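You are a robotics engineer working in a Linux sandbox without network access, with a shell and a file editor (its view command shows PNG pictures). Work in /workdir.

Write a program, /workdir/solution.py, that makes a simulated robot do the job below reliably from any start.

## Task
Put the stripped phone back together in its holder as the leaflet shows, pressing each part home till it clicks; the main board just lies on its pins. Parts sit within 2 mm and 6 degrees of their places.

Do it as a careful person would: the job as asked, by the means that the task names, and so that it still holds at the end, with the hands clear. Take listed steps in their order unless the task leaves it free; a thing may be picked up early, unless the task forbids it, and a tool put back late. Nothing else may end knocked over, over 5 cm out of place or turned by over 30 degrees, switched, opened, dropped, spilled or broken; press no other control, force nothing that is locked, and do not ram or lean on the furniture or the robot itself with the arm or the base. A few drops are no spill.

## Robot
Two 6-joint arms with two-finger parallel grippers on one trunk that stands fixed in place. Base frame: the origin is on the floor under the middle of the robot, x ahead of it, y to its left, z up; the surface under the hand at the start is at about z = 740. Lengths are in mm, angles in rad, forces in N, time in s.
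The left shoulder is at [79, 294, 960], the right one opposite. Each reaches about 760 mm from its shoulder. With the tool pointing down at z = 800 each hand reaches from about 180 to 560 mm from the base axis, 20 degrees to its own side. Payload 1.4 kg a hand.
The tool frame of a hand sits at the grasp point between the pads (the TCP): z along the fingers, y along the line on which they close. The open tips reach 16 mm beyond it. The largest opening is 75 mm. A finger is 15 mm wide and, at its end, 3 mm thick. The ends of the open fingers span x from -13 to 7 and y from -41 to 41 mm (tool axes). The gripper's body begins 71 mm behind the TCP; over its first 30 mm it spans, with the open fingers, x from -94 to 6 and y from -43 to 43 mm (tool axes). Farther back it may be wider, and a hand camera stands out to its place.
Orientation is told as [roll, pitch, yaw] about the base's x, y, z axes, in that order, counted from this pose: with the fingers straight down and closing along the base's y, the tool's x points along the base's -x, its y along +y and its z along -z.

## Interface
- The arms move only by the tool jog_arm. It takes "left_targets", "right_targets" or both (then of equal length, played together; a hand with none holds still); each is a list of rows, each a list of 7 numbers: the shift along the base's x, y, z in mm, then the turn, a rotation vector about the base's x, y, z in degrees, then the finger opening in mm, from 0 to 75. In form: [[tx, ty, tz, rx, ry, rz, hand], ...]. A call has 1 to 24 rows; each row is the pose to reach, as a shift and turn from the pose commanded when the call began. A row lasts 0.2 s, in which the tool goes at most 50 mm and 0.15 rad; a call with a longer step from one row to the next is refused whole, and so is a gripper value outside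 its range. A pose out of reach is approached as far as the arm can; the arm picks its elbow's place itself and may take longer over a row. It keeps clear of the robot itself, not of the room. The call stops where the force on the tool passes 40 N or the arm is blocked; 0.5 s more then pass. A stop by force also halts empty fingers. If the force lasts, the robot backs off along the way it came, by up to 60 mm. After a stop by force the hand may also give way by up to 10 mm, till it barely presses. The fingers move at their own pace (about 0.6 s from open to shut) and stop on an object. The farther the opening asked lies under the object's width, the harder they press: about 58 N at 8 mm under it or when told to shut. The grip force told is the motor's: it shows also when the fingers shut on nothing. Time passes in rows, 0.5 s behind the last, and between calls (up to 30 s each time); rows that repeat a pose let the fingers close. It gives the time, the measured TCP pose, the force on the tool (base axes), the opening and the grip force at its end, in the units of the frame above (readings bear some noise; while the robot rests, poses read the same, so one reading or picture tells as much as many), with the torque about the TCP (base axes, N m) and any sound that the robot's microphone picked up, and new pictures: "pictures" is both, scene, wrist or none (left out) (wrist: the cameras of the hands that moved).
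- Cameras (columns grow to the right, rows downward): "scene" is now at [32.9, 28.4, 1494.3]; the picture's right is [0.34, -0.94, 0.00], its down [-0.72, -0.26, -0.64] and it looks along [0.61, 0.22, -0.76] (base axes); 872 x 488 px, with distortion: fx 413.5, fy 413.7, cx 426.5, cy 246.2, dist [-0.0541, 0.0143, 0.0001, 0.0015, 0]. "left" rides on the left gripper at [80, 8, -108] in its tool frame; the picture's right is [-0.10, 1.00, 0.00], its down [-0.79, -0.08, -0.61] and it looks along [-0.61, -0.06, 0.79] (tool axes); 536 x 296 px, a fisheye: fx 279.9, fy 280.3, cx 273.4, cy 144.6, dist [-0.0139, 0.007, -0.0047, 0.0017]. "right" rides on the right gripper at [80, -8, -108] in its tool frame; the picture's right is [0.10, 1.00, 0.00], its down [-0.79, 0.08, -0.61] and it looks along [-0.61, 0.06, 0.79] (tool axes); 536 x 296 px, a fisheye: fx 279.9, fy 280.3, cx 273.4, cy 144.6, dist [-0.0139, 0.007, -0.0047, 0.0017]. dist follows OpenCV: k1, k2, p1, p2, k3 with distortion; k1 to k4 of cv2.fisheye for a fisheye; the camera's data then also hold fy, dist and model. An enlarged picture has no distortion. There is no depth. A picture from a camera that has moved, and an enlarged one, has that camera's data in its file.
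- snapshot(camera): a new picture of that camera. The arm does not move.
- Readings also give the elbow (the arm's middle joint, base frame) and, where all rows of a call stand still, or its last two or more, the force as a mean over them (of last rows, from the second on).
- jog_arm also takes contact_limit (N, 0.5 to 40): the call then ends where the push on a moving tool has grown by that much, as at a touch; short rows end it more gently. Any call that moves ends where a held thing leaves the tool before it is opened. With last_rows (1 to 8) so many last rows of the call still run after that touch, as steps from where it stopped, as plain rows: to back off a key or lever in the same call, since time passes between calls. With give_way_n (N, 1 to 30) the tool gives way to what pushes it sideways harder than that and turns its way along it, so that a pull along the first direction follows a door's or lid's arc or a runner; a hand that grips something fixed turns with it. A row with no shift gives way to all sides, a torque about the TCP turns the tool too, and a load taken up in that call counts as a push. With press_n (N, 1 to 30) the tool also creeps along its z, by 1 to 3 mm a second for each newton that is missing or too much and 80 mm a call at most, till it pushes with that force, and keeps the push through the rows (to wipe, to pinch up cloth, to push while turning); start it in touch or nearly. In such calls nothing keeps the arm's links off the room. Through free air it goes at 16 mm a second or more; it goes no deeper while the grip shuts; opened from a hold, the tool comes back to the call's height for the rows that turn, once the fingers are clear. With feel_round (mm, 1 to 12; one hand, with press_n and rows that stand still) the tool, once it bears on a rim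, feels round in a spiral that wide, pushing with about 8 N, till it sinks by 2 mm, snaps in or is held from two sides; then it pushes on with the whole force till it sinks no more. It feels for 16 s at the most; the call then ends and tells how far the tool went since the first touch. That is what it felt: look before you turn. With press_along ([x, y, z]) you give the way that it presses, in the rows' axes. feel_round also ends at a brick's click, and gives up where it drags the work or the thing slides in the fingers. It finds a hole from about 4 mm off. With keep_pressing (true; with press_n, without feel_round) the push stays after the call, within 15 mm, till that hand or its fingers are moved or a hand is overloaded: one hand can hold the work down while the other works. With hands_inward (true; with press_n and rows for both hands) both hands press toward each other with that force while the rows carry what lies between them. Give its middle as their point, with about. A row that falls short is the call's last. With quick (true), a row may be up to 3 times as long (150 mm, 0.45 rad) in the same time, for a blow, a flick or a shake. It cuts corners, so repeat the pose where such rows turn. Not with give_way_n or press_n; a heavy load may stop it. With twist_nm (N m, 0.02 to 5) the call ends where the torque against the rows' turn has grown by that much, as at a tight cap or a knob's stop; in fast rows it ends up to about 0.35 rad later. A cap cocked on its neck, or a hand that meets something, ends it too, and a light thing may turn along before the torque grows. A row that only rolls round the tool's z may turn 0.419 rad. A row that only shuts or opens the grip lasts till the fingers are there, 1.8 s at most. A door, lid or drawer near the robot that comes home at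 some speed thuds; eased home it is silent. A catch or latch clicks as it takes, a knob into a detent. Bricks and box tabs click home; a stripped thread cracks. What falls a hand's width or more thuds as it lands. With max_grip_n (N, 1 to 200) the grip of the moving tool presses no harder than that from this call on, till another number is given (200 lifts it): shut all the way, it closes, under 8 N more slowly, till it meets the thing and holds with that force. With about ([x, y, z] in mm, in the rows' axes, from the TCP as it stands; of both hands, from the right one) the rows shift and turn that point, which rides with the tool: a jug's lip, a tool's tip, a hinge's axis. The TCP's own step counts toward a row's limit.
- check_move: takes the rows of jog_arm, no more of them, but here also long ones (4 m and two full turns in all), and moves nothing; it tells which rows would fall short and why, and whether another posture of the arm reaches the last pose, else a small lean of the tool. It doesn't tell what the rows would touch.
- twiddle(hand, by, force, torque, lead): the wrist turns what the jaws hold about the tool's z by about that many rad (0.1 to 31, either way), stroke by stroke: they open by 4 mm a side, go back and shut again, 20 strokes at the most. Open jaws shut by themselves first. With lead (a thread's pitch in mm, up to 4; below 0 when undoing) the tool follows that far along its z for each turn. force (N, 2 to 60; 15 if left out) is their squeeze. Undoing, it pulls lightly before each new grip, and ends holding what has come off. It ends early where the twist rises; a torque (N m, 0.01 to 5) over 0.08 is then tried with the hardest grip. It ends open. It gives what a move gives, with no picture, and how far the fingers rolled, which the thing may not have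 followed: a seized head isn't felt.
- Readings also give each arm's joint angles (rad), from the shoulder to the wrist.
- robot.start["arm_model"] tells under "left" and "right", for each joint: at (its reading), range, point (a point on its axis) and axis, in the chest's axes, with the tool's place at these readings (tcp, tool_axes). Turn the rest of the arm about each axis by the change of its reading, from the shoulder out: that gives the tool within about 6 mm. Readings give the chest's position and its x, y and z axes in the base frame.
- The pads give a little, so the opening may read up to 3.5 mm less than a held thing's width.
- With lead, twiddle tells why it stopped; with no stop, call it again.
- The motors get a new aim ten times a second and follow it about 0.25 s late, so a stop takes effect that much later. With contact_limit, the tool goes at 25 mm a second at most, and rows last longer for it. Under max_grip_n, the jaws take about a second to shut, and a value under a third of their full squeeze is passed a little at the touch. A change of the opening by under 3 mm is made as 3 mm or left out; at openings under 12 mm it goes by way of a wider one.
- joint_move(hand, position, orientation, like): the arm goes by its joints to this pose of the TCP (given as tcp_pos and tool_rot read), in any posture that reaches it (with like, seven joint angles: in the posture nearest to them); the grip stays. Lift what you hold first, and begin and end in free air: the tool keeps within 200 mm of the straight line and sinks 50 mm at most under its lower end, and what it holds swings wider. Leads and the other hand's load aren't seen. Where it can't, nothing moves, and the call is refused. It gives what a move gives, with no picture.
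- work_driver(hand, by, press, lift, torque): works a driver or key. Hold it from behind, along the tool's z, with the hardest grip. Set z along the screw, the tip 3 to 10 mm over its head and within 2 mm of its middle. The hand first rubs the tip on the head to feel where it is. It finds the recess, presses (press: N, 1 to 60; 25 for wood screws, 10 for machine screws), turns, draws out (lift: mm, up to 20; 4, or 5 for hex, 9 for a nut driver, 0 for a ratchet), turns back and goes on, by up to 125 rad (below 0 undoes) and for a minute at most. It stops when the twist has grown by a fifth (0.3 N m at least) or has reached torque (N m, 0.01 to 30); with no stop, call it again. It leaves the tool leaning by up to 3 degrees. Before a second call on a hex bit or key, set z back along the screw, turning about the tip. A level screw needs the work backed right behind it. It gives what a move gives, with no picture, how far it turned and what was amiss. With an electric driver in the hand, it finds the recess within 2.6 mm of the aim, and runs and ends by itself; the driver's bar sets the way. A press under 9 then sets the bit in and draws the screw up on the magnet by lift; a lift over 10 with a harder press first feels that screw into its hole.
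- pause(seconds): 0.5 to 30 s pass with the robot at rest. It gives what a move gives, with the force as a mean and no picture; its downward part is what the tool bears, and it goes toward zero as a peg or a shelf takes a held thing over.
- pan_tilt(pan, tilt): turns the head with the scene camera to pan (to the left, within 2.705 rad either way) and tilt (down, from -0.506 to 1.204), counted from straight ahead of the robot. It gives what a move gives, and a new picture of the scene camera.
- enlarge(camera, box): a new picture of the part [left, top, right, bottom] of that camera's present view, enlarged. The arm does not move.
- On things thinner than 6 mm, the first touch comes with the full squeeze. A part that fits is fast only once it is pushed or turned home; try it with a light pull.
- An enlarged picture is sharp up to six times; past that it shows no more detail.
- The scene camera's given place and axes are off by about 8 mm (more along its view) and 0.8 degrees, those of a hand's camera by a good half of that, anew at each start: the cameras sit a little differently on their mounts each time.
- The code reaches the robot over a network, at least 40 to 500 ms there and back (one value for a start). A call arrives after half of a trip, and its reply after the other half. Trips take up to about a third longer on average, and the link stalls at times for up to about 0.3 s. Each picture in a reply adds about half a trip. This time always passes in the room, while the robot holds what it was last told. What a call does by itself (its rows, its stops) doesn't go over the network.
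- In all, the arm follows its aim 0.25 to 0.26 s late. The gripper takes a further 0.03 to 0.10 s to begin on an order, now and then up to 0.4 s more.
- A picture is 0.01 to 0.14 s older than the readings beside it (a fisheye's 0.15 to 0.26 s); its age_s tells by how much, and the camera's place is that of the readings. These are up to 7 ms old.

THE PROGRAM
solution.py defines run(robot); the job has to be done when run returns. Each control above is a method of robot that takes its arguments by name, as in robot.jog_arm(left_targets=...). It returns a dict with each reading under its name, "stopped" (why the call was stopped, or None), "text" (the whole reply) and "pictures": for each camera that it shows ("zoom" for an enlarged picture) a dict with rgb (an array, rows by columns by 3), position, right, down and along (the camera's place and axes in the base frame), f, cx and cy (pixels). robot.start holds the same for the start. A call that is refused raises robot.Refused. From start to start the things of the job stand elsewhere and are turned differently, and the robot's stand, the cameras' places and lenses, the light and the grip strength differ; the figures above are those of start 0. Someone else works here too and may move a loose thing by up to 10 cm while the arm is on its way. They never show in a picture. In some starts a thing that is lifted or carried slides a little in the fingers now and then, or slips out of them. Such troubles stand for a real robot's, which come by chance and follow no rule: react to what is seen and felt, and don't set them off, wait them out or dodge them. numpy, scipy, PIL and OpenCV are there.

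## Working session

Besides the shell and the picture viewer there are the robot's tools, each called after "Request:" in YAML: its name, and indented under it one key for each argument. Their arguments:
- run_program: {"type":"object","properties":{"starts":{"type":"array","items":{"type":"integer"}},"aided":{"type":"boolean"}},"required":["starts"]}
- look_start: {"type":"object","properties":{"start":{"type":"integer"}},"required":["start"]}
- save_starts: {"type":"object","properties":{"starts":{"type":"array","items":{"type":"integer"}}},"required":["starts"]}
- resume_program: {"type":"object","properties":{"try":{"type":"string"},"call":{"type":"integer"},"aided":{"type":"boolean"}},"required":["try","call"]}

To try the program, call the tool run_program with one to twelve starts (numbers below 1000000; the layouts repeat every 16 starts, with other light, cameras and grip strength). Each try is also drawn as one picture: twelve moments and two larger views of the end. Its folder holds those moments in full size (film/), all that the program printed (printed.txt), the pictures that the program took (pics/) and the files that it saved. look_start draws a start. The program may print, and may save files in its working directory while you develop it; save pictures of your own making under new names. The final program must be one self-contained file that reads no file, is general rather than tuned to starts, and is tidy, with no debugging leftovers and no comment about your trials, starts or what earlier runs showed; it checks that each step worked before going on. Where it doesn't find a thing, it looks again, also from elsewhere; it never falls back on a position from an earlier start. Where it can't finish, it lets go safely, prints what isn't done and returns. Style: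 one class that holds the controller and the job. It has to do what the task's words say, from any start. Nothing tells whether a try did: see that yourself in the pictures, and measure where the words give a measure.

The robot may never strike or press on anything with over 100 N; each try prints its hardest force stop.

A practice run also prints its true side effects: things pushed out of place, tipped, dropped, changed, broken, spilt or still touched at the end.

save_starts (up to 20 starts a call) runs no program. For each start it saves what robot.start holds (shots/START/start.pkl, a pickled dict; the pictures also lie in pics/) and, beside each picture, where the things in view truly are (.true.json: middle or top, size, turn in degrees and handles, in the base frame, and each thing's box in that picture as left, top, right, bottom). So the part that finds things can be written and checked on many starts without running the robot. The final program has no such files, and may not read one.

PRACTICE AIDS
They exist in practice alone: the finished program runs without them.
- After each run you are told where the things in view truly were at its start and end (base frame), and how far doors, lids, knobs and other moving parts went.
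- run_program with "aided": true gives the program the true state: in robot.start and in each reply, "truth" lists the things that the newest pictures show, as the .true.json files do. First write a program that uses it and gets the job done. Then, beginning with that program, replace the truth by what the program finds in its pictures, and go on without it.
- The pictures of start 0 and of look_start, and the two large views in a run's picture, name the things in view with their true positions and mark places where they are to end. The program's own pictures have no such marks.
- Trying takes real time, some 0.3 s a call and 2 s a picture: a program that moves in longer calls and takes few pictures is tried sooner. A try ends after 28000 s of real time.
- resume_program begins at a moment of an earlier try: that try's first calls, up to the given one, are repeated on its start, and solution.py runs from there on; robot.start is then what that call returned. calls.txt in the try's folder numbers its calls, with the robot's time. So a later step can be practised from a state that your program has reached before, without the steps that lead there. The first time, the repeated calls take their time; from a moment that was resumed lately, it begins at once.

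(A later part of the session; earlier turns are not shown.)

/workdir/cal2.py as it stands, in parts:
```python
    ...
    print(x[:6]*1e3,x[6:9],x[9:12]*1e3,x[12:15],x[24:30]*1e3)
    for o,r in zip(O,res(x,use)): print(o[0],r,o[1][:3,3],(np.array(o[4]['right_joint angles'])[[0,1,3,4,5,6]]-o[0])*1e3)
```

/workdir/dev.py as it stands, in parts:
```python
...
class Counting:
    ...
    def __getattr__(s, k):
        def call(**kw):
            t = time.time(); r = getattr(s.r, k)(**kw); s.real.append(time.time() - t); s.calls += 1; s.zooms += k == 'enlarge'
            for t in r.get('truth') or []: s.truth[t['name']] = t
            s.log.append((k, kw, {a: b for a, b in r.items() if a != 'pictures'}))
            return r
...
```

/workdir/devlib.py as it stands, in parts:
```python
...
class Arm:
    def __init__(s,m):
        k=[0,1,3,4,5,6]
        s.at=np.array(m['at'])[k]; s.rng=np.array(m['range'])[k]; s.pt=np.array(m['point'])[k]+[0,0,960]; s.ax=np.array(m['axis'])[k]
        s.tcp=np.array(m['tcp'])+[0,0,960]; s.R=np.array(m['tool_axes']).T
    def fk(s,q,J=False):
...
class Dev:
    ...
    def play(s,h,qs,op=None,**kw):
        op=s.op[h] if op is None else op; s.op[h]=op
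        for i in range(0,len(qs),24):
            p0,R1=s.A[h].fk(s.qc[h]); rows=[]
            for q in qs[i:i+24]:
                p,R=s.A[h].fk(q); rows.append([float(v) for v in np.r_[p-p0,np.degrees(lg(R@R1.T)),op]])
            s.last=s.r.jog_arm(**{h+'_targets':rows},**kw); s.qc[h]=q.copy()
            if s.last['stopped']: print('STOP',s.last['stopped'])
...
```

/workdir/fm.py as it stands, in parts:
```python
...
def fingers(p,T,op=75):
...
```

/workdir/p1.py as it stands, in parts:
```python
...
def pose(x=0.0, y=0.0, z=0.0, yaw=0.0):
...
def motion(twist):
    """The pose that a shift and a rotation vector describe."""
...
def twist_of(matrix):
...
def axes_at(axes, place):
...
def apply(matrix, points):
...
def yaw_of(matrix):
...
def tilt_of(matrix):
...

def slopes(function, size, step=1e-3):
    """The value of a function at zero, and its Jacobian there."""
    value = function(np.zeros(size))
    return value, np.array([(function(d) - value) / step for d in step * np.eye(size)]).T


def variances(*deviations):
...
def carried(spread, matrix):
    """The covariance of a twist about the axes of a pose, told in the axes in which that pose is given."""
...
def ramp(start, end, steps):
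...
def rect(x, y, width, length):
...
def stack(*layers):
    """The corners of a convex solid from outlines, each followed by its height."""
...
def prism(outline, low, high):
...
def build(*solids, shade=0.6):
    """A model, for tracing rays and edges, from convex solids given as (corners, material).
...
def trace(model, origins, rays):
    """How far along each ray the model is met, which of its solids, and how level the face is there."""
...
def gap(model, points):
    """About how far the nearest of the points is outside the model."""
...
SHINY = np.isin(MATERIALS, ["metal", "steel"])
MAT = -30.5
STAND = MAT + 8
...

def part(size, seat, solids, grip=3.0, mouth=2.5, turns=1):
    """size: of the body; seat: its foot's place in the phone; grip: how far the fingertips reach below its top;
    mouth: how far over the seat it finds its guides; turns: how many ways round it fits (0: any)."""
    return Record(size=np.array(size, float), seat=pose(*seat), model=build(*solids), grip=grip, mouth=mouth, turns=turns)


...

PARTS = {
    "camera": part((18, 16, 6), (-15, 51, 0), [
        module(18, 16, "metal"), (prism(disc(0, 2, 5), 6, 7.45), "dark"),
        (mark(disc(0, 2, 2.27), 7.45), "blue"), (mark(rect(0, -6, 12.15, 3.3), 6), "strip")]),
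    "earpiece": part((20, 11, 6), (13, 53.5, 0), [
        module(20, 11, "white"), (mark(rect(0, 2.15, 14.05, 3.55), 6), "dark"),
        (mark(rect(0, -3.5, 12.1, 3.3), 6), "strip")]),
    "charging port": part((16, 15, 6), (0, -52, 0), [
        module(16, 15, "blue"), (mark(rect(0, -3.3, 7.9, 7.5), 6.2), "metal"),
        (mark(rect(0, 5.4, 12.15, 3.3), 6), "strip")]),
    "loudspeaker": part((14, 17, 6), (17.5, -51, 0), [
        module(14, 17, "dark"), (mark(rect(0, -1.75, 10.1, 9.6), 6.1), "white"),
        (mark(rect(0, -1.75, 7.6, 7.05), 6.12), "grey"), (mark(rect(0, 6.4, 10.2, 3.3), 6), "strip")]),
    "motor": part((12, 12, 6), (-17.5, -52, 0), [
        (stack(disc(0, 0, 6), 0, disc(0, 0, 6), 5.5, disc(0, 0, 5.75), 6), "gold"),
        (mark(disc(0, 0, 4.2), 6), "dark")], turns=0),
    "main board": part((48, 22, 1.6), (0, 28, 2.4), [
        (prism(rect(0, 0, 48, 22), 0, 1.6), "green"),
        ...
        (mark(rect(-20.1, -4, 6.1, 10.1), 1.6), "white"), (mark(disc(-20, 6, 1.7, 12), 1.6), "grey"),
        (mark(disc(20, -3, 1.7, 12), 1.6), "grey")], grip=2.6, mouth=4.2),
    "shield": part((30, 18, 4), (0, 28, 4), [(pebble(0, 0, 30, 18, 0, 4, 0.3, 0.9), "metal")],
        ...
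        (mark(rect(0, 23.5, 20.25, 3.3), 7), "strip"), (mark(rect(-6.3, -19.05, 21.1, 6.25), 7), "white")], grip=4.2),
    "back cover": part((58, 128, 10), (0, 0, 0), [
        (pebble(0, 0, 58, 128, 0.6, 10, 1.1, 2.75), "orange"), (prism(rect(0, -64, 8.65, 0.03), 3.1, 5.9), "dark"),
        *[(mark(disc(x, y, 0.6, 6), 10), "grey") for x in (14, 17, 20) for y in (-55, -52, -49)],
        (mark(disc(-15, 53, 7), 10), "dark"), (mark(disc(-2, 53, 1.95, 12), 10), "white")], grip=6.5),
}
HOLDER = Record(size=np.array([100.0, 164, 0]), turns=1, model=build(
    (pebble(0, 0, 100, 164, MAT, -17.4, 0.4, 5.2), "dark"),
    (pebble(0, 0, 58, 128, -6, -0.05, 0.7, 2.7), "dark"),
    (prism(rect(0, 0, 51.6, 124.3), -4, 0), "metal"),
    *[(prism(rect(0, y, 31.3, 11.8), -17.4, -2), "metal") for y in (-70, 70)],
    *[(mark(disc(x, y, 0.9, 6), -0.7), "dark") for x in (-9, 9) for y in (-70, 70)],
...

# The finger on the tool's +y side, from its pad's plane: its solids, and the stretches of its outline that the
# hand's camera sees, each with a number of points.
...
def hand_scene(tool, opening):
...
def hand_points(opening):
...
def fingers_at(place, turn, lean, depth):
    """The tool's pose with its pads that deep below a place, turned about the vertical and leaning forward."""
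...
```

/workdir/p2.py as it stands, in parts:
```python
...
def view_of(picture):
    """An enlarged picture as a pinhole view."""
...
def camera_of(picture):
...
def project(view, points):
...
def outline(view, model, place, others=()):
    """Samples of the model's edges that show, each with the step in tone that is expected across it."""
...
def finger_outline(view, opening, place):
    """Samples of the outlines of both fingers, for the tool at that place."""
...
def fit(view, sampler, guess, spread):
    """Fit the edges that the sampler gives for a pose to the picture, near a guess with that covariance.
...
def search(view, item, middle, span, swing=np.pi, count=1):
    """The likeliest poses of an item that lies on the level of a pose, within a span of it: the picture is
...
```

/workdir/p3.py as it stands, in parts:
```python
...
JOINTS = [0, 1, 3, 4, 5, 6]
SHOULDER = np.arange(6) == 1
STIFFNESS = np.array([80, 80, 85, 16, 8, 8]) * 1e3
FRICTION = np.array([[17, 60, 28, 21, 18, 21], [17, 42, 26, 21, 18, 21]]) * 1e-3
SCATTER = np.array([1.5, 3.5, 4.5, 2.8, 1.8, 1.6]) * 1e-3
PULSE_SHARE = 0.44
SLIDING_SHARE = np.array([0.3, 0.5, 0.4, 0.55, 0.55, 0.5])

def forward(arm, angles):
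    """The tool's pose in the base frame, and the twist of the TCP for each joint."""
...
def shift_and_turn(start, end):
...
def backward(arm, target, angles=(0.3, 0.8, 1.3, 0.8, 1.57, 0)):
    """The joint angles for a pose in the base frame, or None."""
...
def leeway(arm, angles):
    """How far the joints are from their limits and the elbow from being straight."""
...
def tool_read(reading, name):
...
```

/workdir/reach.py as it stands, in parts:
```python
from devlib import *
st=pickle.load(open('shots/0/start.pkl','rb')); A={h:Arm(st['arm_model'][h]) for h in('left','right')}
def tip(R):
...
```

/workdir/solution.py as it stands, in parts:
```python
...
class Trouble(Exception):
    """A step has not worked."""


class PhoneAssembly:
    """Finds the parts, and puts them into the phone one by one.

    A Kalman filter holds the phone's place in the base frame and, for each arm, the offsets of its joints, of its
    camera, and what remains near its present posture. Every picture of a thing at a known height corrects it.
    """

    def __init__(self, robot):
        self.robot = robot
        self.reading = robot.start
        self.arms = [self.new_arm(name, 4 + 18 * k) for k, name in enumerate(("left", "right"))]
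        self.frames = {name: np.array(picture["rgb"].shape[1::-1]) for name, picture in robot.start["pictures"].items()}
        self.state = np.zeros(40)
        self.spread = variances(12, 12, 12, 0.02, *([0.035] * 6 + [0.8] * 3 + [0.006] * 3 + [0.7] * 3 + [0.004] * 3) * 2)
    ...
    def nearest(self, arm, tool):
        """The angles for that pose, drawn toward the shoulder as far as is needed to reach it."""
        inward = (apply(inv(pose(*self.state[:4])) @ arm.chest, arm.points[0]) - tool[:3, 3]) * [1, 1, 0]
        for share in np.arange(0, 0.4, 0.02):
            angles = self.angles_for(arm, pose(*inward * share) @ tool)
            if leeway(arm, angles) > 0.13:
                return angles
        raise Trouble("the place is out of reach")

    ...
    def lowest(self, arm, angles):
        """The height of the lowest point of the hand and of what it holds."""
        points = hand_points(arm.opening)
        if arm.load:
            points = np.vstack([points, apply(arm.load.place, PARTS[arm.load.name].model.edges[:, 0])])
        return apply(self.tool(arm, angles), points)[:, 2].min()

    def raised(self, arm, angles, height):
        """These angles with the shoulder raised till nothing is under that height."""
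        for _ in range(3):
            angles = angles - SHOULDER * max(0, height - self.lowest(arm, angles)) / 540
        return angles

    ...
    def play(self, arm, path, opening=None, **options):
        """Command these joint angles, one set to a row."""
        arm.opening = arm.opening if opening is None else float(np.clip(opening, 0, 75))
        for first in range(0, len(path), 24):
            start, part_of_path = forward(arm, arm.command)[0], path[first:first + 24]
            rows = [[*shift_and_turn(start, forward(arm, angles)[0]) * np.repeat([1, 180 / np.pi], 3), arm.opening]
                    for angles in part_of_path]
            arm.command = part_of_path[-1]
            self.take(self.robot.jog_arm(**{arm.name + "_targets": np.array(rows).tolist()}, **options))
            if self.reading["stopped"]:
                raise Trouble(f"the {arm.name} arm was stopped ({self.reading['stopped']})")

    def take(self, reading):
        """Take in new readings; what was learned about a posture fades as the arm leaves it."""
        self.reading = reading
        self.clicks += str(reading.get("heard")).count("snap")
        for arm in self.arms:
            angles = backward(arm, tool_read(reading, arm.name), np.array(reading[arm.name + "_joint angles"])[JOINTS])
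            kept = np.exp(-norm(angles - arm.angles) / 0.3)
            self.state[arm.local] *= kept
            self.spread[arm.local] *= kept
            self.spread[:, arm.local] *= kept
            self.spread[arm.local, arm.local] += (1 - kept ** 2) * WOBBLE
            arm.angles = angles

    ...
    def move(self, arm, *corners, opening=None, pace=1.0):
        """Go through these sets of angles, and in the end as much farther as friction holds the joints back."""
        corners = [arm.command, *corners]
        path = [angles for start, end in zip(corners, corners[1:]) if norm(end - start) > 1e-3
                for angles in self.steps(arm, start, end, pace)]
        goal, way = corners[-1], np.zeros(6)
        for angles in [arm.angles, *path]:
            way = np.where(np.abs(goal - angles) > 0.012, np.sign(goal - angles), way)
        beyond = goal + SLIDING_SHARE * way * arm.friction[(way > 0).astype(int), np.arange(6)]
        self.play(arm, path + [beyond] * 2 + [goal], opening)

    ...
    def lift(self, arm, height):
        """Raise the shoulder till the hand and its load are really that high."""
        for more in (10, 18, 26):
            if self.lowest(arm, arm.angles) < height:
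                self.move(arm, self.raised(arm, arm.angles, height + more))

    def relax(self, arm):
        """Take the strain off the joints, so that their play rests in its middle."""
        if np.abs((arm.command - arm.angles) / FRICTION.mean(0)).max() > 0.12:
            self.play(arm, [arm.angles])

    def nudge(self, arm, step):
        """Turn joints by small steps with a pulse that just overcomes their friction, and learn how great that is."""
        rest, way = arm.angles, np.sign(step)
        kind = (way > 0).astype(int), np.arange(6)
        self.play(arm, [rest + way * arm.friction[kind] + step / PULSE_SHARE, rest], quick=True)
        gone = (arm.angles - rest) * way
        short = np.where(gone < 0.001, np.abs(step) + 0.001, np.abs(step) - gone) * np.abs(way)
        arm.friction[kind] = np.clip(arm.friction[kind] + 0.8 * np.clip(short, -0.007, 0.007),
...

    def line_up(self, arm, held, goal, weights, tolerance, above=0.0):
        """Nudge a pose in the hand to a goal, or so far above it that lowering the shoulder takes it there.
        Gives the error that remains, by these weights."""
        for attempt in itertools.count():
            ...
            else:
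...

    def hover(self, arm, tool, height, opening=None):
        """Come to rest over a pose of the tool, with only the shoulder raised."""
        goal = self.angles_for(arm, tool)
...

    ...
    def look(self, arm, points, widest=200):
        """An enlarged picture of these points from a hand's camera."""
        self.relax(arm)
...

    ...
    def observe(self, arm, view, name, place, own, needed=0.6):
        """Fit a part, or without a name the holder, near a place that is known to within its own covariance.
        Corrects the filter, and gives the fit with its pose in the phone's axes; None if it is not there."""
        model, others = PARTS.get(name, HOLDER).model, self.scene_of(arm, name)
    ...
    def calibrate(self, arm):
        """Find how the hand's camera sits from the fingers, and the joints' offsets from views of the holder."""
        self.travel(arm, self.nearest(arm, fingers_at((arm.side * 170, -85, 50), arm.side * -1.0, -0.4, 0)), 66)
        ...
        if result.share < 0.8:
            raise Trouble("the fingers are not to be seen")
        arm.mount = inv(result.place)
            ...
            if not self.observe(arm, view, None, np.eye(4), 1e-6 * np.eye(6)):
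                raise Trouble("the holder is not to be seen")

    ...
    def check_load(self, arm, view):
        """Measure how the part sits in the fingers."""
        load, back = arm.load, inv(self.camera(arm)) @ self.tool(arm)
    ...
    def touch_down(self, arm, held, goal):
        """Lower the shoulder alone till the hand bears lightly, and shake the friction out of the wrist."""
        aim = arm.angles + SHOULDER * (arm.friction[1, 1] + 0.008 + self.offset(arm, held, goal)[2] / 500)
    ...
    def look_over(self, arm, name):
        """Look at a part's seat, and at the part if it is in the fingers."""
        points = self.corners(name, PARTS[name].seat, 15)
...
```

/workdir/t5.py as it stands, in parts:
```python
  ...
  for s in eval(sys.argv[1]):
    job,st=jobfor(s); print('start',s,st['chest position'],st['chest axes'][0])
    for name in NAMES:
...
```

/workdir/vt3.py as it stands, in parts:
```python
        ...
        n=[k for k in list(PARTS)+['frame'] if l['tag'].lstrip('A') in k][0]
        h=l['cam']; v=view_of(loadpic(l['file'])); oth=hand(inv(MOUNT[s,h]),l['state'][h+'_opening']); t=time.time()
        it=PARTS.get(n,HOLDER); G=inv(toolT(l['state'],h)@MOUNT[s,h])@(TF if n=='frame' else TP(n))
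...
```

```bash
cd /workdir && cp p4.py p4_v2.py && python3 - <<'E'
s=open('p1.py').read()
s=s.replace('''def part(size, seat, solids, grip=3.0, mouth=2.5, turns=1):
    """size: of the body; seat: its foot's place in the phone; grip: how far the fingertips reach below its top;
    mouth: how far over the seat it finds its guides; turns: how many ways round it fits (0: any)."""
    return Record(size=np.array(size, float), seat=pose(*seat), model=build(*solids), grip=grip, mouth=mouth, turns=turns)
''','''def part(size, seat, solids, grip=3.2, back=0.0, mouth=2.5, turns=1, clicks=True):
    """size: of the body; seat: its foot's place in the phone; grip: how far the fingertips reach below its top;
    back: how far behind its middle they take it; mouth: how far over the seat it finds its guides;
    turns: how many ways round it fits (0: any)."""
    return Record(size=np.array(size, float), seat=pose(*seat), model=build(*solids), grip=grip, back=back,
                  mouth=mouth, turns=turns, clicks=clicks)
''')
s=s.replace('grip=2.6, mouth=4.2)','grip=2.6, mouth=4.2, clicks=False)').replace('"white")], grip=6.5)','"white")], grip=6.5, back=14)')
# assembly order
a=s.index('    "camera": part'); b=s.index('    "earpiece": part'); c=s.index('    "charging port": part'); d=s.index('    "loudspeaker": part'); e=s.index('    "motor": part'); f=s.index('    "main board": part')
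s=s[:a]+s[b:c]+s[a:b]+s[c:d]+s[e:f]+s[d:e]+s[f:]
s=s.replace('PARTS = {','# In the order of the leaflet.\nPARTS = {')
s=s.replace('''# The finger on the tool's''','''BENCH = build((prism(rect(0, 0, 520, 240), MAT - 6, MAT), "mat"), (prism(rect(0, 0, 2000, 2000), MAT - 50, MAT - 6), "mat"))

# The finger on the tool's''')
s=s.replace('''def slopes(function''','''def levelled(matrix, z):
    return pose(*matrix[:2, 3], z, yaw_of(matrix))


def apart(first, second):
    """The level distance between two poses."""
    return norm(first[:2, 3] - second[:2, 3])


def slopes(function''')
open('p1.py','w').write(s)
s=open('p3.py').read()
a=s.index('FRICTION ='); b=s.index('SLIDING_SHARE')
s=s[:a]+'''FRICTION = np.array([[17, 60, 32, 21, 18, 21], [17, 47, 30, 21, 18, 21]]) * 1e-3
SCATTER = np.array([1.5, 4.0, 6.0, 2.8, 1.8, 1.6]) * 1e-3
PULSE_SHARE = np.array([0.42, 0.62, 0.58, 0.42, 0.37, 0.37])
'''+s[b:]
open('p3.py','w').write(s)
E
cat > p4.py <<'E'


# ------------------------------------------------------------------------------------------ the job

SAFE = 36.0
HOVER = 16.0
PARKED = np.array([-0.3, 0.05, 1.8, 1.25, 1.57, -0.3])
WOBBLE = variances(0.7, 0.7, 0.7, 0.004, 0.004, 0.004)
STEPS_FOR_A_PART = 30


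class Trouble(Exception):
    """A step has not worked."""


class PhoneAssembly:
    """Finds the parts, and puts them into the phone one by one.

    A Kalman filter holds the phone's place in the base frame and, for each arm, the offsets of its joints, of its
    camera, and what remains near its present posture. Every picture of a thing at a known height corrects it.
    """

    def __init__(self, robot):
        self.robot = robot
        self.reading = robot.start
        self.arms = [self.new_arm(name, 4 + 18 * k) for k, name in enumerate(("left", "right"))]
        self.frames = {name: np.array(picture["rgb"].shape[1::-1]) for name, picture in robot.start["pictures"].items()}
        self.pans = [0.0, 0.2, -0.2]
        self.state = np.zeros(40)
        self.spread = variances(12, 12, 12, 0.02, *np.repeat([0.035, 0.035, 0.8, 0.006, 0.7, 0.004] * 2, 3))
        self.landmark = None
        self.adrift = True
        self.bench = []
        self.places = {}
        self.vague = set()
        self.misses = []
        self.plan = None
        self.clicks = 0
        self.done = []

    def new_arm(self, name, first):
        model, picture = self.reading["arm_model"][name], self.reading["pictures"][name]
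        zero = np.array(model["at"])[JOINTS]
        return Record(name=name, side=1 if name == "right" else -1, zero=zero, range=np.array(model["range"])[JOINTS],
                      axes=np.array(model["axis"])[JOINTS], points=np.array(model["point"])[JOINTS],
                      tool=axes_at(model["tool_axes"], model["tcp"]),
                      chest=axes_at(self.reading["chest axes"], self.reading["chest position"]),
                      lens=Record(f=picture["f"], centre=np.array([picture["cx"], picture["cy"]])),
                      mount=inv(tool_read(self.reading, name)) @ camera_of(picture),
                      offsets=slice(first, first + 6), slack=slice(first + 6, first + 12),
                      local=slice(first + 12, first + 18),
                      command=zero, angles=zero, opening=min(75.0, self.reading[name + "_opening"]),
                      friction=FRICTION.copy(), calibrated=False, load=None)

    # -- the whole job

    def run(self):
        try:
            for name in PARTS:
                self.assemble(name)
        except Trouble as trouble:
            print(f"Given up: {trouble}. Not fitted: {', '.join(name for name in PARTS if name not in self.done)}.")
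        else:
            print("The phone is back together.")
        finally:
            self.stand_clear()

    def assemble(self, name):
        """Take the step that the state of things calls for, till the part is home."""
        self.clicks, self.misses = 0, []
        for _ in range(STEPS_FOR_A_PART):
            try:
                self.next_step(name)
            except Trouble as trouble:
                print(f"With the {name}: {trouble}.")
            if name in self.done:
                return
        raise Trouble(f"the {name} does not go home")

    def next_step(self, name):
        untried = [arm for arm in self.arms if not arm.calibrated]
        if self.adrift:
            self.survey()
        elif untried:
            self.calibrate(untried[0])
        elif self.plan and self.plan.arm.load:
            self.deliver(self.plan.arm)
        elif name not in self.places:
            self.find(name)
        elif name in self.vague or not self.plan or not self.in_guides(name):
            self.pick(name)
        else:
            self.press_home(self.plan.arm, name)

    def stand_clear(self):
        """Lay down what is still held, and take the hands away."""
        for arm in self.arms * 2:
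            try:
                if arm.load:
                    self.set_down(arm, arm.load.origin)
                self.park(arm)
            except Trouble as trouble:
                print(f"In standing clear: {trouble}.")

    # -- where things are

    def tool(self, arm, angles=None, change=0):
        state = self.state + change
        angles = arm.angles if angles is None else angles
        flange = forward(arm, angles + state[arm.offsets])[0]
        return inv(pose(*state[:4])) @ flange @ motion(state[arm.slack] + state[arm.local])

    def camera(self, arm, change=0):
        return self.tool(arm, change=change) @ arm.mount

    def offset(self, arm, held, goal):
        return twist_of(inv(goal) @ self.tool(arm) @ held)

    def angles_for(self, arm, tool):
        flange = pose(*self.state[:4]) @ tool @ inv(motion(self.state[arm.slack] + self.state[arm.local]))
        angles = backward(arm, flange)
        return None if angles is None else angles - self.state[arm.offsets]

    def nearest(self, arm, tool):
        """The angles for that pose, drawn toward the shoulder as far as is needed to reach it."""
        inward = (apply(inv(pose(*self.state[:4])) @ arm.chest, arm.points[0]) - tool[:3, 3]) * [1, 1, 0]
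        for share in np.arange(0, 0.4, 0.02):
            angles = self.angles_for(arm, pose(*inward * share) @ tool)
            if leeway(arm, angles) > 0.13:
                return angles
        raise Trouble("the place is out of reach")

    def width(self, arm):
        return self.reading[arm.name + "_opening"]

    def lowest(self, arm, angles):
        """The height of the lowest point of the hand and of what it holds."""
        points = hand_points(self.width(arm))
        if arm.load:
            points = np.vstack([points, self.corners(arm.load.name, arm.load.place)])
        return apply(self.tool(arm, angles), points)[:, 2].min()

    def raised(self, arm, angles, height):
        """These angles with the shoulder raised till nothing is under that height."""
        for _ in range(3):
            angles = angles - SHOULDER * max(0, height - self.lowest(arm, angles)) / 540
        return angles

    def corners(self, name, place, margin=0):
        size = PARTS[name].size
        return apply(place, prism(rect(0, 0, *size[:2] + 2 * margin), 0, size[2]))

    def things(self, but=None):
        """The holder and the parts, as (model, pose) pairs."""
        parts = [(PARTS[name].model, place) for name, place in self.places.items() if name != but]
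        return [(HOLDER.model, np.eye(4))] + parts

    def clearance(self, points, but=None):
        return min(gap(model, apply(inv(place), points)) for model, place in self.things(but) + self.bench)

    def ground(self, name, place, margin=-2):
        """The height of the highest thing under a part at that place."""
        reach = PARTS[name].size[:2] / 2 + margin
        x, y = np.meshgrid(*(np.linspace(-side, side, 3 + int(side / 3)) for side in reach))
        above = apply(levelled(place, 100), np.c_[x.ravel(), y.ravel(), np.zeros(x.size)])
        return 100 - min(trace(model, apply(inv(there), above), np.tile(-there[2, :3], (x.size, 1)))[0].min()
                         for model, there in self.things(name) + self.bench)

    def astray(self, name, place):
        """How far the corners of a part at that place are from their seat: sideways, and in height."""
        seat = PARTS[name].seat
        if PARTS[name].turns != 1:
            pitch = 2 * np.pi / (PARTS[name].turns or 360)
            seat = seat @ pose(yaw=pitch * np.rint(yaw_of(place) / pitch))
        errors = np.abs(self.corners(name, place) - self.corners(name, seat))[:4]
        return errors[:, :2].max(), errors[:, 2].max()

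    def in_guides(self, name):
        aside, above = self.astray(name, self.places[name])
        return aside < 1.7 and above < PARTS[name].mouth + 2.5

    # -- moving

    def play(self, arm, path, opening=None, **options):
        """Command these joint angles, one set to a row, with rows between where they lie far apart."""
        arm.opening = arm.opening if opening is None else float(np.clip(opening, 0, 75))
        path = [angles for start, end in zip([arm.command, *path], path)
                for angles in self.steps(arm, start, end, 3 if options.get("quick") else 1)]
        for first in range(0, len(path), 24):
            start, stretch = forward(arm, arm.command)[0], path[first:first + 24]
            rows = [[*shift_and_turn(start, forward(arm, angles)[0]) * np.repeat([1, 180 / np.pi], 3), arm.opening]
                    for angles in stretch]
            try:
                self.take(self.robot.jog_arm(**{arm.name + "_targets": np.array(rows).tolist()}, **options))
            except self.robot.Refused as refusal:
                raise Trouble(f"a move was refused ({refusal})")
            arm.command = arm.angles if self.reading["stopped"] else stretch[-1]
            if arm.load and self.width(arm) < arm.load.width - 4:
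                self.lose(arm.load.name, self.tool(arm) @ arm.load.place)
                arm.load = None
                raise Trouble("it has slipped out of the fingers")
            if self.reading["stopped"]:
                raise Trouble(f"the {arm.name} arm was stopped")

    def take(self, reading):
        """Take in new readings; what was learned about a posture fades as the arm leaves it."""
        self.reading = reading
        self.clicks += str(reading.get("heard")).count("snap")
        for arm in self.arms:
            angles = backward(arm, tool_read(reading, arm.name), self.joints(arm))
            angles = self.joints(arm) if angles is None else angles
            kept = np.exp(-norm(angles - arm.angles) / 0.3)
            self.state[arm.local] *= kept
            self.spread[arm.local] *= kept
            self.spread[:, arm.local] *= kept
            self.spread[arm.local, arm.local] += (1 - kept ** 2) * WOBBLE
            arm.angles = angles

    def joints(self, arm):
        return np.array(self.reading[arm.name + "_joint angles"])[JOINTS]

    def steps(self, arm, start, end, pace=1):
        move = shift_and_turn(forward(arm, start)[0], forward(arm, end)[0])
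        size = max(norm(move[:3]) / 40, norm(move[3:]) / 0.125, np.abs(end - start).max() / 0.125)
        return ramp(start, end, int(size / pace) + 1)

    def move(self, arm, *corners, opening=None):
        """Go through these sets of angles, and in the end as much farther as friction holds the joints back."""
        corners = [arm.command, *corners]
        path = [angles for start, end in zip(corners, corners[1:]) if norm(end - start) > 1e-3
                for angles in self.steps(arm, start, end)]
        goal, way = corners[-1], np.zeros(6)
        for angles in [arm.angles, *path]:
            way = np.where(np.abs(goal - angles) > 0.012, np.sign(goal - angles), way)
        beyond = goal + SLIDING_SHARE * way * arm.friction[(way > 0).astype(int), np.arange(6)]
        self.play(arm, path + [beyond] * 2 + [goal], opening)

    def travel(self, arm, goal, opening=None):
        """Go to these angles over everything on the mat, with the other arm out of the way."""
        for other in self.arms:
            if other is not arm and goal is not PARKED:
                self.park(other)
        way = [arm.command, *self.steps(arm, arm.command, goal)]
        if self.landmark is not None:
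            way = [self.raised(arm, angles, SAFE) for angles in way]
            if opening is not None and self.lowest(arm, arm.angles) < 12:
                self.lift(arm, min(12, self.ground_under(arm) + 3))
        self.move(arm, *way, goal, opening=opening)

    def park(self, arm):
        if norm(arm.command - PARKED) > 0.01:
            self.travel(arm, PARKED)

    def lift(self, arm, height):
        """Raise the shoulder till the hand and its load are really that high."""
        for more in (10, 18, 26):
            if self.lowest(arm, arm.angles) < height:
                self.move(arm, self.raised(arm, arm.angles, height + more))

    def relax(self, arm):
        """Take the strain off the joints, so that their play rests in its middle."""
        if np.abs((arm.command - arm.angles) / FRICTION.mean(0)).max() > 0.12:
            self.play(arm, [arm.angles])

    def nudge(self, arm, step):
        """Turn joints by small steps with a pulse that just overcomes their friction, and learn how great that is."""
        rest, before, way = arm.angles, self.joints(arm), np.sign(step)
        kind = (way > 0).astype(int), np.arange(6)
        self.play(arm, [rest + way * arm.friction[kind] + step / PULSE_SHARE, rest], quick=True)
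        gone = (self.joints(arm) - before) * way
        short = np.where(gone < 0.0015, np.abs(step) + 0.001, np.abs(step) - gone) * np.abs(way)
        arm.friction[kind] = np.clip(arm.friction[kind] + 0.8 * np.clip(short, -0.007, 0.007),
                                     0.5 * FRICTION[kind], 2 * FRICTION[kind])

    def line_up(self, arm, held, goal, weights, tolerance, above=0.0):
        """Nudge a pose in the hand to a goal, or so far above it that lowering the shoulder takes it there.
        The weights say what each part of the error counts."""
        for attempt in range(30):
            error, slope = slopes(lambda change: twist_of(inv(goal) @ self.tool(arm, arm.angles + change) @ held), 6)
            mix = np.eye(6)
            if above:
                mix[:, 2] -= slope[:, 1] / slope[2, 1] * (np.arange(6) != 2)
            mix *= np.array(weights)[:, None]
            error, slope = mix @ error - [0, 0, weights[2] * above, 0, 0, 0], mix @ slope
            if norm(error) < tolerance * (1 + attempt / 12):
                return
            options = []
            for chosen in list(itertools.product([False, True], repeat=6))[1:]:
                step, free = np.zeros(6), slope[:, chosen]
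                step[list(chosen)] = -solve(free.T @ free + 60 * np.eye(sum(chosen)), free.T @ error)
                options.append((norm(error + slope @ step) ** 2 + 0.4 * norm(free * SCATTER[list(chosen)]) ** 2, step))
            step = min(options, key=lambda option: option[0])[1]
            if np.abs(step).max() > 0.03:
                self.move(arm, arm.angles + step * np.where(SHOULDER & (step > 0), 0.6, 1))
            else:
                self.nudge(arm, step * np.where(SHOULDER & (step > 0), 0.8, 1))
        raise Trouble("the hand does not line up")

    def hover(self, arm, tool, height, opening=None):
        """Come to rest over a pose of the tool, with only the shoulder raised."""
        goal = self.angles_for(arm, tool)
        if leeway(arm, goal) < 0:
            raise Trouble("the place is out of reach")
        self.travel(arm, self.raised(arm, goal, height), opening)

    def touch_down(self, arm, held, goal, shake=True):
        """Lower the shoulder alone till the hand bears lightly, and shake the friction out of the wrist."""
        aim = arm.angles + SHOULDER * (arm.friction[1, 1] + 0.006 + self.offset(arm, held, goal)[2] / 500)
        ways = [[1, 0, 0, 1, 1, 1], [-1, 0, 0, 1, -1, -1], [1, 0, 0, -1, 1, -1], [-1, 0, 0, -1, -1, 1]]
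        shaking = list(aim + arm.friction.mean(0) * [0.8, 0, 0, 1, 1, 1] * ways) if shake else []
        self.play(arm, ramp(arm.angles, aim, 5) + [aim] * 2 + shaking + [aim])
        self.unsettle(arm)

    def unsettle(self, arm):
        """A push bends the arm by more than its readings tell, and may shift the holder."""
        self.spread[arm.local, arm.local] += 2 * WOBBLE
        self.spread[:4, :4] += variances(0.4, 0.4, 0, 0.003)

    def set_fingers(self, arm, opening):
        self.play(arm, [arm.command] * 3, opening)

    # -- looking

    def enlarge(self, camera, middle, width, height):
        limit = self.frames[camera]
        size = np.minimum([width, height], limit)
        corner = np.clip(middle - size / 2, 0, limit - size)
        reply = self.robot.enlarge(camera=camera, box=[int(value) for value in (*corner, *corner + size)])
        return view_of(reply["pictures"]["zoom"])

    def look(self, arm, points, widest=200):
        """An enlarged picture of these points from a hand's camera."""
        self.relax(arm)
        seen = apply(inv(self.camera(arm)), points)
        aside = norm(seen[:, :2], axis=1, keepdims=True)
        spots = seen[:, :2] / aside * np.arctan2(aside, seen[:, 2:]) * arm.lens.f + arm.lens.centre
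        size = np.clip(np.ptp(spots, axis=0).max(), 90, widest)
        return self.enlarge(arm.name, (spots.min(0) + spots.max(0)) / 2, size, size)

    def scene_of(self, arm, but=None):
        """What may hide a part, or without a name the holder, from a hand's camera, in that camera's axes."""
        back = inv(self.camera(arm))
        tool = back @ self.tool(arm)
        scene = [(model, back @ place) for model, place in self.things(but)[0 if but else 1:]]
        if arm.load and arm.load.name != but:
            scene.append((PARTS[arm.load.name].model, tool @ arm.load.place))
        return scene + hand_scene(tool, self.width(arm))

    def match(self, view, name, others, guess, prior):
        model = PARTS.get(name, HOLDER).model
        return fit(view, lambda place: outline(view, model, place, others), guess, prior)

    def observe(self, arm, view, name, place, own, needed=0.6):
        """Fit a part, or without a name the holder, near a place that is known to within its own covariance.
        Corrects the filter, and gives the pose in the phone's axes; None if it is not there."""
        def mismatch(change, seen):
            return twist_of(inv(seen) @ inv(self.camera(arm, change)) @ place)

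        guess = inv(self.camera(arm)) @ place
        slope = slopes(lambda change: mismatch(change, guess), 40)[1]
        prior = slope @ self.spread @ slope.T + own
        result = self.match(view, name, self.scene_of(arm, name), guess, prior)
        if result.share < needed:
            return None
        gain = self.spread @ slope.T @ inv(prior)
        change = np.zeros(40)
        for _ in range(4):
            change = gain @ (slope @ change - mismatch(change, result.place))
        self.state = self.state + change
        self.spread = self.spread - gain @ (prior - result.spread) @ gain.T
        return self.camera(arm) @ result.place

    def observe_holder(self, arm, view):
        for looseness in (0, 1):
            self.spread[:4, :4] += looseness * variances(2.5, 2.5, 0, 0.02)
            if self.observe(arm, view, None, np.eye(4), 1e-6 * np.eye(6)) is not None:
                return
        self.adrift = True
        raise Trouble("the holder is not where it was")

    def overview(self):
        """A picture of the mat from the head, with the holder's pose in it."""
        for arm in self.arms:
            self.park(arm)
        self.take(self.robot.pan_tilt(pan=self.pans[0], tilt=0.97))
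        view = view_of(self.reading["pictures"]["scene"])
        table = inv(view.given) @ pose(500, 0, 740 - MAT)
        holder = search(view, HOLDER, table, (220, 320))[0][1]
        scale = view.f / holder[2, 3]
        view = self.enlarge("scene", project(view, holder[:3, 3]), 640 * scale, 360 * scale)
        seated = [(PARTS[name].model, holder @ self.places[name]) for name in self.done]
        result = self.match(view, None, seated, holder, variances(4, 4, 14, 0.015, 0.015, 0.06))
        if result.share < 0.55:
            self.pans.append(self.pans.pop(0))
            raise Trouble("the holder is not to be seen")
        return view, result.place

    def survey(self):
        """Find the holder with the scene camera: the first time with all parts, later to follow where it went."""
        view, holder = self.overview()
        landmark = levelled(view.given @ holder, 0)
        if self.landmark is None:
            self.state[:4] = *(view.given @ holder)[:3, 3], yaw_of(landmark)
            self.take_stock(view, holder)
        else:
            shift = inv(self.landmark) @ landmark
            moved = pose(*self.state[:4]) @ shift
            self.state[:4] = *moved[:3, 3], yaw_of(moved)
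            self.spread[:4, :4] += variances(2, 2, 0, 0.015)
            self.bench = [(model, inv(shift) @ place) for model, place in self.bench]
            for name, place in self.places.items():
                self.places[name] = place if name in self.done or self.in_guides(name) else inv(shift) @ place
        self.landmark, self.adrift = landmark, False

    def take_stock(self, view, holder):
        """Find the parts: the cover lies on the mat, the others on stands a little smaller than they are."""
        self.bench = [(BENCH, np.eye(4))]
        for name in sorted(PARTS, key=lambda name: SHINY[PARTS[name].model.materials].all()):
            level = MAT if name == "back cover" else STAND
            for _, place in search(view, PARTS[name], holder @ pose(z=level), (290, 150), count=6):
                place = inv(holder) @ place
                if all(apart(place, other) > 15 for other in self.places.values()):
                    self.places[name] = place
                    if level == STAND:
                        stand = prism(rect(0, 0, *0.8 * PARTS[name].size[:2]), MAT - STAND, 0)
                        self.bench.append((build((stand, "mat")), place))
                    break

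    def lose(self, name, place):
        """A part is gone from that place."""
        self.places.pop(name, None)
        self.misses.append(place)

    def find(self, name):
        """Seek a part all over the bench, and note the likeliest place that has not been tried."""
        view, holder = self.overview()
        eye, options = inv(holder)[:3, 3], []
        for score, place in search(view, PARTS[name], holder @ pose(z=STAND), (310, 170), count=8):
            place = self.rested(name, inv(holder) @ place, eye)
            if all(apart(place, other) > 5 for other in self.places.values()):
                options.append((score * 0.75 ** sum(apart(place, miss) < 10 for miss in self.misses[1:]), place))
        if len(self.misses) % 3 == 0 and self.misses:
            options = [(1, levelled(self.misses[0], self.ground(name, self.misses[0])))]
        if not options:
            self.pans.append(self.pans.pop(0))
            raise Trouble("it is not to be seen")
        self.places[name] = max(options, key=lambda option: option[0])[1]
        self.vague.add(name)

    def rested(self, name, place, eye):
        """That pose, moved along the line of sight from above till it lies on something."""
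        ray = (place[:3, 3] - eye) / (place[2, 3] - eye[2])
        for z in np.arange(10, MAT - 8, -2):
            there = pose(*ray * (z - place[2, 3])) @ place
            if self.ground(name, there) > z - 1:
                break
        return levelled(there, z)

    def spot(self, arm, name):
        """Measure where a part lies with a hand's camera; if it is not just where it was thought, seek it nearby."""
        item, place = PARTS[name], self.places[name]
        if name not in self.vague:
            turn, tilted = 0.04 if item.turns else 1e-3, tilt_of(place) > 0.03
            own = variances(2, 2, 1, 0.05, 0.05, turn) if tilted else variances(2, 2, 0.2, 0.004, 0.004, turn)
            found = self.observe(arm, self.look(arm, self.corners(name, place, 8)), name, place, own)
            if found is not None:
                return found
        view, camera = self.look(arm, self.corners(name, place, 30)), self.camera(arm)
        self.vague.discard(name)
        for _, guess in search(view, item, inv(camera) @ levelled(place, place[2, 3]), (35, 35), count=3):
            found = self.observe(arm, view, name, camera @ guess, self.loosely(name, guess, 6), 0.65)
            if found is not None:
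                ground = self.ground(name, found)
                return levelled(found, ground) if tilt_of(found) < 0.1 and abs(found[2, 3] - ground) < 2 else found
        self.lose(name, place)
        raise Trouble("it is not where it was")

    def loosely(self, name, seen, along):
        """The covariance of a part that may lie aslant, and that much nearer to the camera or farther."""
        ray = inv(seen)[:3, 3] / norm(seen[:3, 3])
        spread = variances(1.5, 1.5, 1.5, 0.15, 0.15, 0.08 if PARTS[name].turns else 1e-3)
        spread[:3, :3] += along ** 2 * np.outer(ray, ray)
        return spread

    def check_load(self, arm, view):
        """Measure how the part sits in the fingers."""
        load, tool = arm.load, inv(arm.mount)
        others = self.scene_of(arm, load.name)
        result = self.match(view, load.name, others, tool @ load.place, load.spread)
        if result.share < 0.8:
            again = self.match(view, load.name, others, tool @ load.place, load.spread + load.slide)
            result = again if again.share > result.share + 0.05 else result
        if result.share < 0.45:
            load.goal = load.origin
            raise Trouble("it is not clear how it sits in the fingers")
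        load.place = inv(tool) @ result.place

    def look_over(self, arm, name):
        """Look at a part's seat, and at the part if it is in the fingers."""
        points = self.corners(name, PARTS[name].seat, 15)
        if arm.load:
            points = np.vstack([points, self.corners(name, self.tool(arm) @ arm.load.place, 3)])
        view = self.look(arm, points, 230)
        self.observe_holder(arm, view)
        if arm.load:
            self.check_load(arm, view)
        return view

    def inspect(self, arm, name):
        """See how a part lies at its seat."""
        view, place = self.look_over(arm, name), self.places[name]
        guess = levelled(place, PARTS[name].seat[2, 3] + 1)
        for looseness, needed in ((1, 0.7), (2.5, 0.5)):
            own = looseness ** 2 * variances(0.8, 0.8, 1.2, 0.05, 0.05, 0.03 if PARTS[name].turns else 1e-3)
            found = self.observe(arm, view, name, guess, own, needed)
            if found is not None:
                self.places[name] = found
                return
        self.vague.add(name)
        raise Trouble("it is not to be seen in its seat")

    def calibrate(self, arm):
        """Find how the hand's camera sits from the fingers, and the joints' offsets from views of the holder."""
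        self.travel(arm, self.nearest(arm, fingers_at((arm.side * 170, -85, 50), arm.side * -1.0, -0.4, 0)), 66)
        view = self.look(arm, apply(self.tool(arm), [[6, -48, 20], [6, 48, 20], [-40, 0, -22]]))
        result = fit(view, lambda place: finger_outline(view, self.width(arm), place), inv(arm.mount),
                     carried(variances(4, 4, 6, 0.008, 0.008, 0.008), arm.mount))
        if result.share < 0.8:
            raise Trouble("the fingers are not to be seen")
        arm.mount = inv(result.place)
        for number, (y, z, turn, lean) in enumerate([(-35, 60, -1.2, -0.5), (-35, 45, 0.4, 0.3), (10, 30, 0, 0.55)]):
            self.travel(arm, self.nearest(arm, fingers_at((0, y, z), arm.side * turn, lean, 0)), 75)
            view = self.look(arm, stack(rect(0, 0, 70, 150), 0))
            if number == 0:
                holder = self.camera(arm) @ search(view, HOLDER, inv(self.camera(arm)), (50, 50), 0.14)[0][1]
                self.absorb(arm, inv(holder) @ self.tool(arm))
            self.observe_holder(arm, view)
        arm.calibrated = True

    def absorb(self, arm, tool):
        """Move the state, without making it surer, so that the tool has about that pose."""
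        for _ in range(3):
            error, slope = slopes(lambda change: twist_of(inv(tool) @ self.tool(arm, change=change)), 40)
            own = variances(1, 1, 10, 0.05, 0.05, 0.05)
            self.state = self.state - self.spread @ slope.T @ solve(slope @ self.spread @ slope.T + own, error)

    # -- planning

    def grasps(self, name):
        """The ways to hold a part, the best first: the more the hand leans back, the better its camera looks down."""
        item, found = PARTS[name], []
        for lean, arm, quarter in itertools.product(np.radians(np.arange(-34, 45, 4)), self.arms, range(4)):
            turn, width = quarter * np.pi / 2, item.size[quarter % 2]
            frame = pose(z=item.size[2], yaw=turn) @ pose(y=-item.back)
            if width < 66:
                found.append(Record(arm=arm, turn=turn, lean=lean, width=width, frame=frame, cost=lean + 0.5 * abs(lean),
                                    tool=frame @ fingers_at((0, 0, 0), 0, lean, item.grip)))
        return found

    def strain(self, name, grasp, place, spare=3):
        """What it costs to be near the end of the arm's reach, and near other things, with the part at that place."""
        room = leeway(grasp.arm, self.angles_for(grasp.arm, place @ grasp.tool))
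        if room < 0.05:
            return np.inf
        clear = self.clearance(apply(place @ grasp.tool, hand_points(grasp.width + spare)), name)
        return 300 * max(0, 0.14 - room) ** 2 + 1.5 * max(0, 0.3 - clear)

    def best_way(self, name, grasps, start, goal):
        """The cheapest plan to take the part from a place to a goal."""
        turns, best = PARTS[name].turns or 8, Record(total=np.inf)
        for grasp in grasps:
            cost = grasp.cost + self.strain(name, grasp, goal @ pose(z=PARTS[name].mouth / 2)) if grasp.cost < best.total else np.inf
            for number in range(turns):
                place = start @ pose(yaw=2 * np.pi * number / turns)
                total = cost + self.strain(name, grasp, place, 6) if cost < best.total else np.inf
                if total < best.total:
                    best = Record(**vars(grasp), start=place, goal=goal, total=total)
        return best

    def make_plan(self, name):
        """How to take a part to its seat, or else to a free place on the mat where it lies better."""
        seat, start, grasps = PARTS[name].seat, self.places[name], self.grasps(name)
        direct = self.best_way(name, grasps, start, seat)
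        if direct.total < 4:
            return direct
        taking = [grasp for grasp in grasps if self.strain(name, grasp, start, 6) < 4]
        putting = [grasp for grasp in grasps if self.strain(name, grasp, seat @ pose(z=PARTS[name].mouth / 2)) < 4]
        options = [(direct.total + 3, direct)]
        for stop in self.free_places(name):
            first = self.best_way(name, taking, start, stop)
            if first.total < np.inf:
                second = min(self.best_way(name, putting, stop, seat).total, 6 + 3 * abs(yaw_of(stop)))
                options.append((first.total + second + abs(yaw_of(stop)) / 2, first))
        total, plan = min(options, key=lambda option: option[0])
        if total == np.inf:
            self.lose(name, start)
            raise Trouble("it is out of reach")
        return plan

    def free_places(self, name):
        """For each way round, the few free places on the mat that lie nearest to a part."""
        mat = self.bench[0][1]
        spots = [mat @ pose(x, y, MAT) for x in range(-220, 221, 20) for y in range(-80, 61, 20)]
        spots.sort(key=lambda spot: apart(spot, self.places[name]))
        for yaw in np.radians(np.arange(-180, 180, 20)):
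            turned = (pose(*spot[:3, 3], yaw) for spot in spots[:40])
            yield from itertools.islice((place for place in turned if self.ground(name, place, 7) < MAT + 1), 2)

    # -- the steps

    def pick(self, name):
        plan = self.plan = self.make_plan(name)
        arm, item, place = plan.arm, PARTS[name], plan.start
        roomy = self.clearance(apply(place @ plan.tool, hand_points(plan.width + 14)), name) > 0.5
        height = self.corners(name, place)[:, 2].max() + (24 if name in self.vague else 14)
        self.places[name] = place
        self.hover(arm, place @ plan.tool, height, plan.width + (14 if roomy else 6))
        place = self.places[name] = self.spot(arm, name)
        if np.abs(self.corners(name, place) - self.corners(name, plan.start)).max() > 12 or self.in_guides(name):
            return
        held, goal = inv(plan.tool) @ plan.frame, place @ plan.frame
        across = 0.4 if roomy else 0.7
        self.line_up(arm, held, goal, [across, 0.5, 0.05, 8, 10, 10], 1.0, above=12)
        self.line_up(arm, held, goal, [across, 0.5, 0.9, 8, 10, 10], 0.7)
        self.relax(arm)
        self.close_on(arm, name)
        sits = held @ inv(motion(self.offset(arm, held, goal) * [0, 1, 1, 1, 0, 0])) @ inv(plan.frame)
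        spread = variances(0.25, 0.6, 0.6, 0.04, 0.02, 0.01 if item.turns else 1e-3)
        slide = variances(0.3, 2.5, 2, 0.25, 0.1, 0.03 if item.turns else 1e-3)
        arm.load = Record(name=name, place=sits, spread=carried(spread, plan.frame), slide=carried(slide, plan.frame),
                          width=self.width(arm), origin=self.places.pop(name), goal=plan.goal)
        self.misses = []

    def close_on(self, arm, name):
        """Shut the fingers slowly, so that the part stays level, and then firmly."""
        self.play(arm, [arm.command] * 5, 0, max_grip_n=7)
        self.play(arm, [arm.command] * 3, 0, max_grip_n=22)
        if not -2.5 < self.width(arm) - self.plan.width < 1.5:
            self.set_fingers(arm, max(self.width(arm), self.plan.width) + 6)
            self.lift(arm, self.corners(name, self.places[name])[:, 2].max() + 5)
            raise Trouble("the fingers did not take it squarely")

    def deliver(self, arm):
        name = arm.load.name
        if arm.load.goal is not PARTS[name].seat:
            self.set_down(arm, arm.load.goal)
            return
        self.insert(arm, name)
        self.release(arm)
        self.inspect(arm, name)

    def set_down(self, arm, place):
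        self.hover(arm, place @ inv(arm.load.place), place[2, 3] + HOVER)
        self.line_up(arm, arm.load.place, place, [0.4, 0.4, 0.1, 15, 15, 5], 1.0, above=6)
        self.touch_down(arm, arm.load.place, place, shake=False)
        name = arm.load.name
        self.release(arm)
        self.places[name] = levelled(self.places[name], place[2, 3])

    def insert(self, arm, name):
        """Line the part up over its seat and lower it, till it is seen to stand in its guides."""
        item = PARTS[name]
        mouth, reach = item.seat @ pose(z=item.mouth), item.size[:2] / 2
        weights = [1, 1, 0.12, reach[1], reach[0], norm(reach) if item.turns else 2]
        self.hover(arm, mouth @ inv(arm.load.place), item.seat[2, 3] + HOVER)
        self.look_over(arm, name)
        self.line_up(arm, arm.load.place, mouth, weights, 0.8, above=6)
        for allowed in (1.1, 1.2, 1.4, 1.6):
            self.look_over(arm, name)
            self.line_up(arm, arm.load.place, mouth, weights, 0.4, above=5)
            self.touch_down(arm, arm.load.place, item.seat)
            self.look_over(arm, name)
            if self.clicks or self.astray(name, self.tool(arm) @ arm.load.place)[0] < allowed:
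                return
            self.lift(arm, mouth[2, 3] + 2)
        raise Trouble("it does not find its guides")

    def release(self, arm):
        name, place = arm.load.name, self.tool(arm) @ arm.load.place
        self.places[name], arm.load = place, None
        self.set_fingers(arm, self.width(arm) + 5)
        self.lift(arm, self.corners(name, place)[:, 2].max() + 5)
        self.unsettle(arm)

    def press_home(self, arm, name):
        """Press the part till it clicks; one that does not click is only touched if it lies too high."""
        item = PARTS[name]
        if not item.clicks and self.astray(name, self.places[name])[1] < 1.2:
            self.done.append(name)
            return
        if not self.clicks:
            self.press(arm, name, (12, 16, 19) if item.clicks else (4,))
        if self.clicks and item.clicks:
            self.places[name] = item.seat
            self.done.append(name)
            return
        self.inspect(arm, name)

    def press(self, arm, name, forces):
        """Press on the part's top with the fingertips, harder and harder till it clicks."""
        item = PARTS[name]
        top = item.seat @ pose(z=item.model.edges[item.model.owners < 2][..., 2].max() + 0.5)
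        held = inv(fingers_at((0, 0, 0), self.plan.turn, self.plan.lean, 0.01))
        self.set_fingers(arm, 12 if item.size.max() >= 18 else 4)
        if norm(self.offset(arm, held, top)[:2]) > 20:
            self.hover(arm, top @ inv(held), top[2, 3] + 12)
        self.line_up(arm, held, top, [1, 1, 0.1, 5, 5, 2], 0.9, above=7)
        self.touch_down(arm, held, top)
        rest, (tool, jacobian) = arm.command, forward(arm, arm.angles)
        give = jacobian.T @ np.r_[0, 0, -1, np.cross(tool[:3, :3] @ held[:3, 3], [0, 0, -1])] / STIFFNESS
        for force in forces:
            if not self.clicks:
                self.play(arm, ramp(arm.command, rest + force * give, 3) + [rest + force * give] * 2)
        self.play(arm, ramp(arm.command, rest, 3))
        self.lift(arm, top[2, 3] + 5)
        self.unsettle(arm)
E
cat > p5.py <<'E'


def run(robot):
    PhoneAssembly(robot).run()
E
```

```text
(no output)
```

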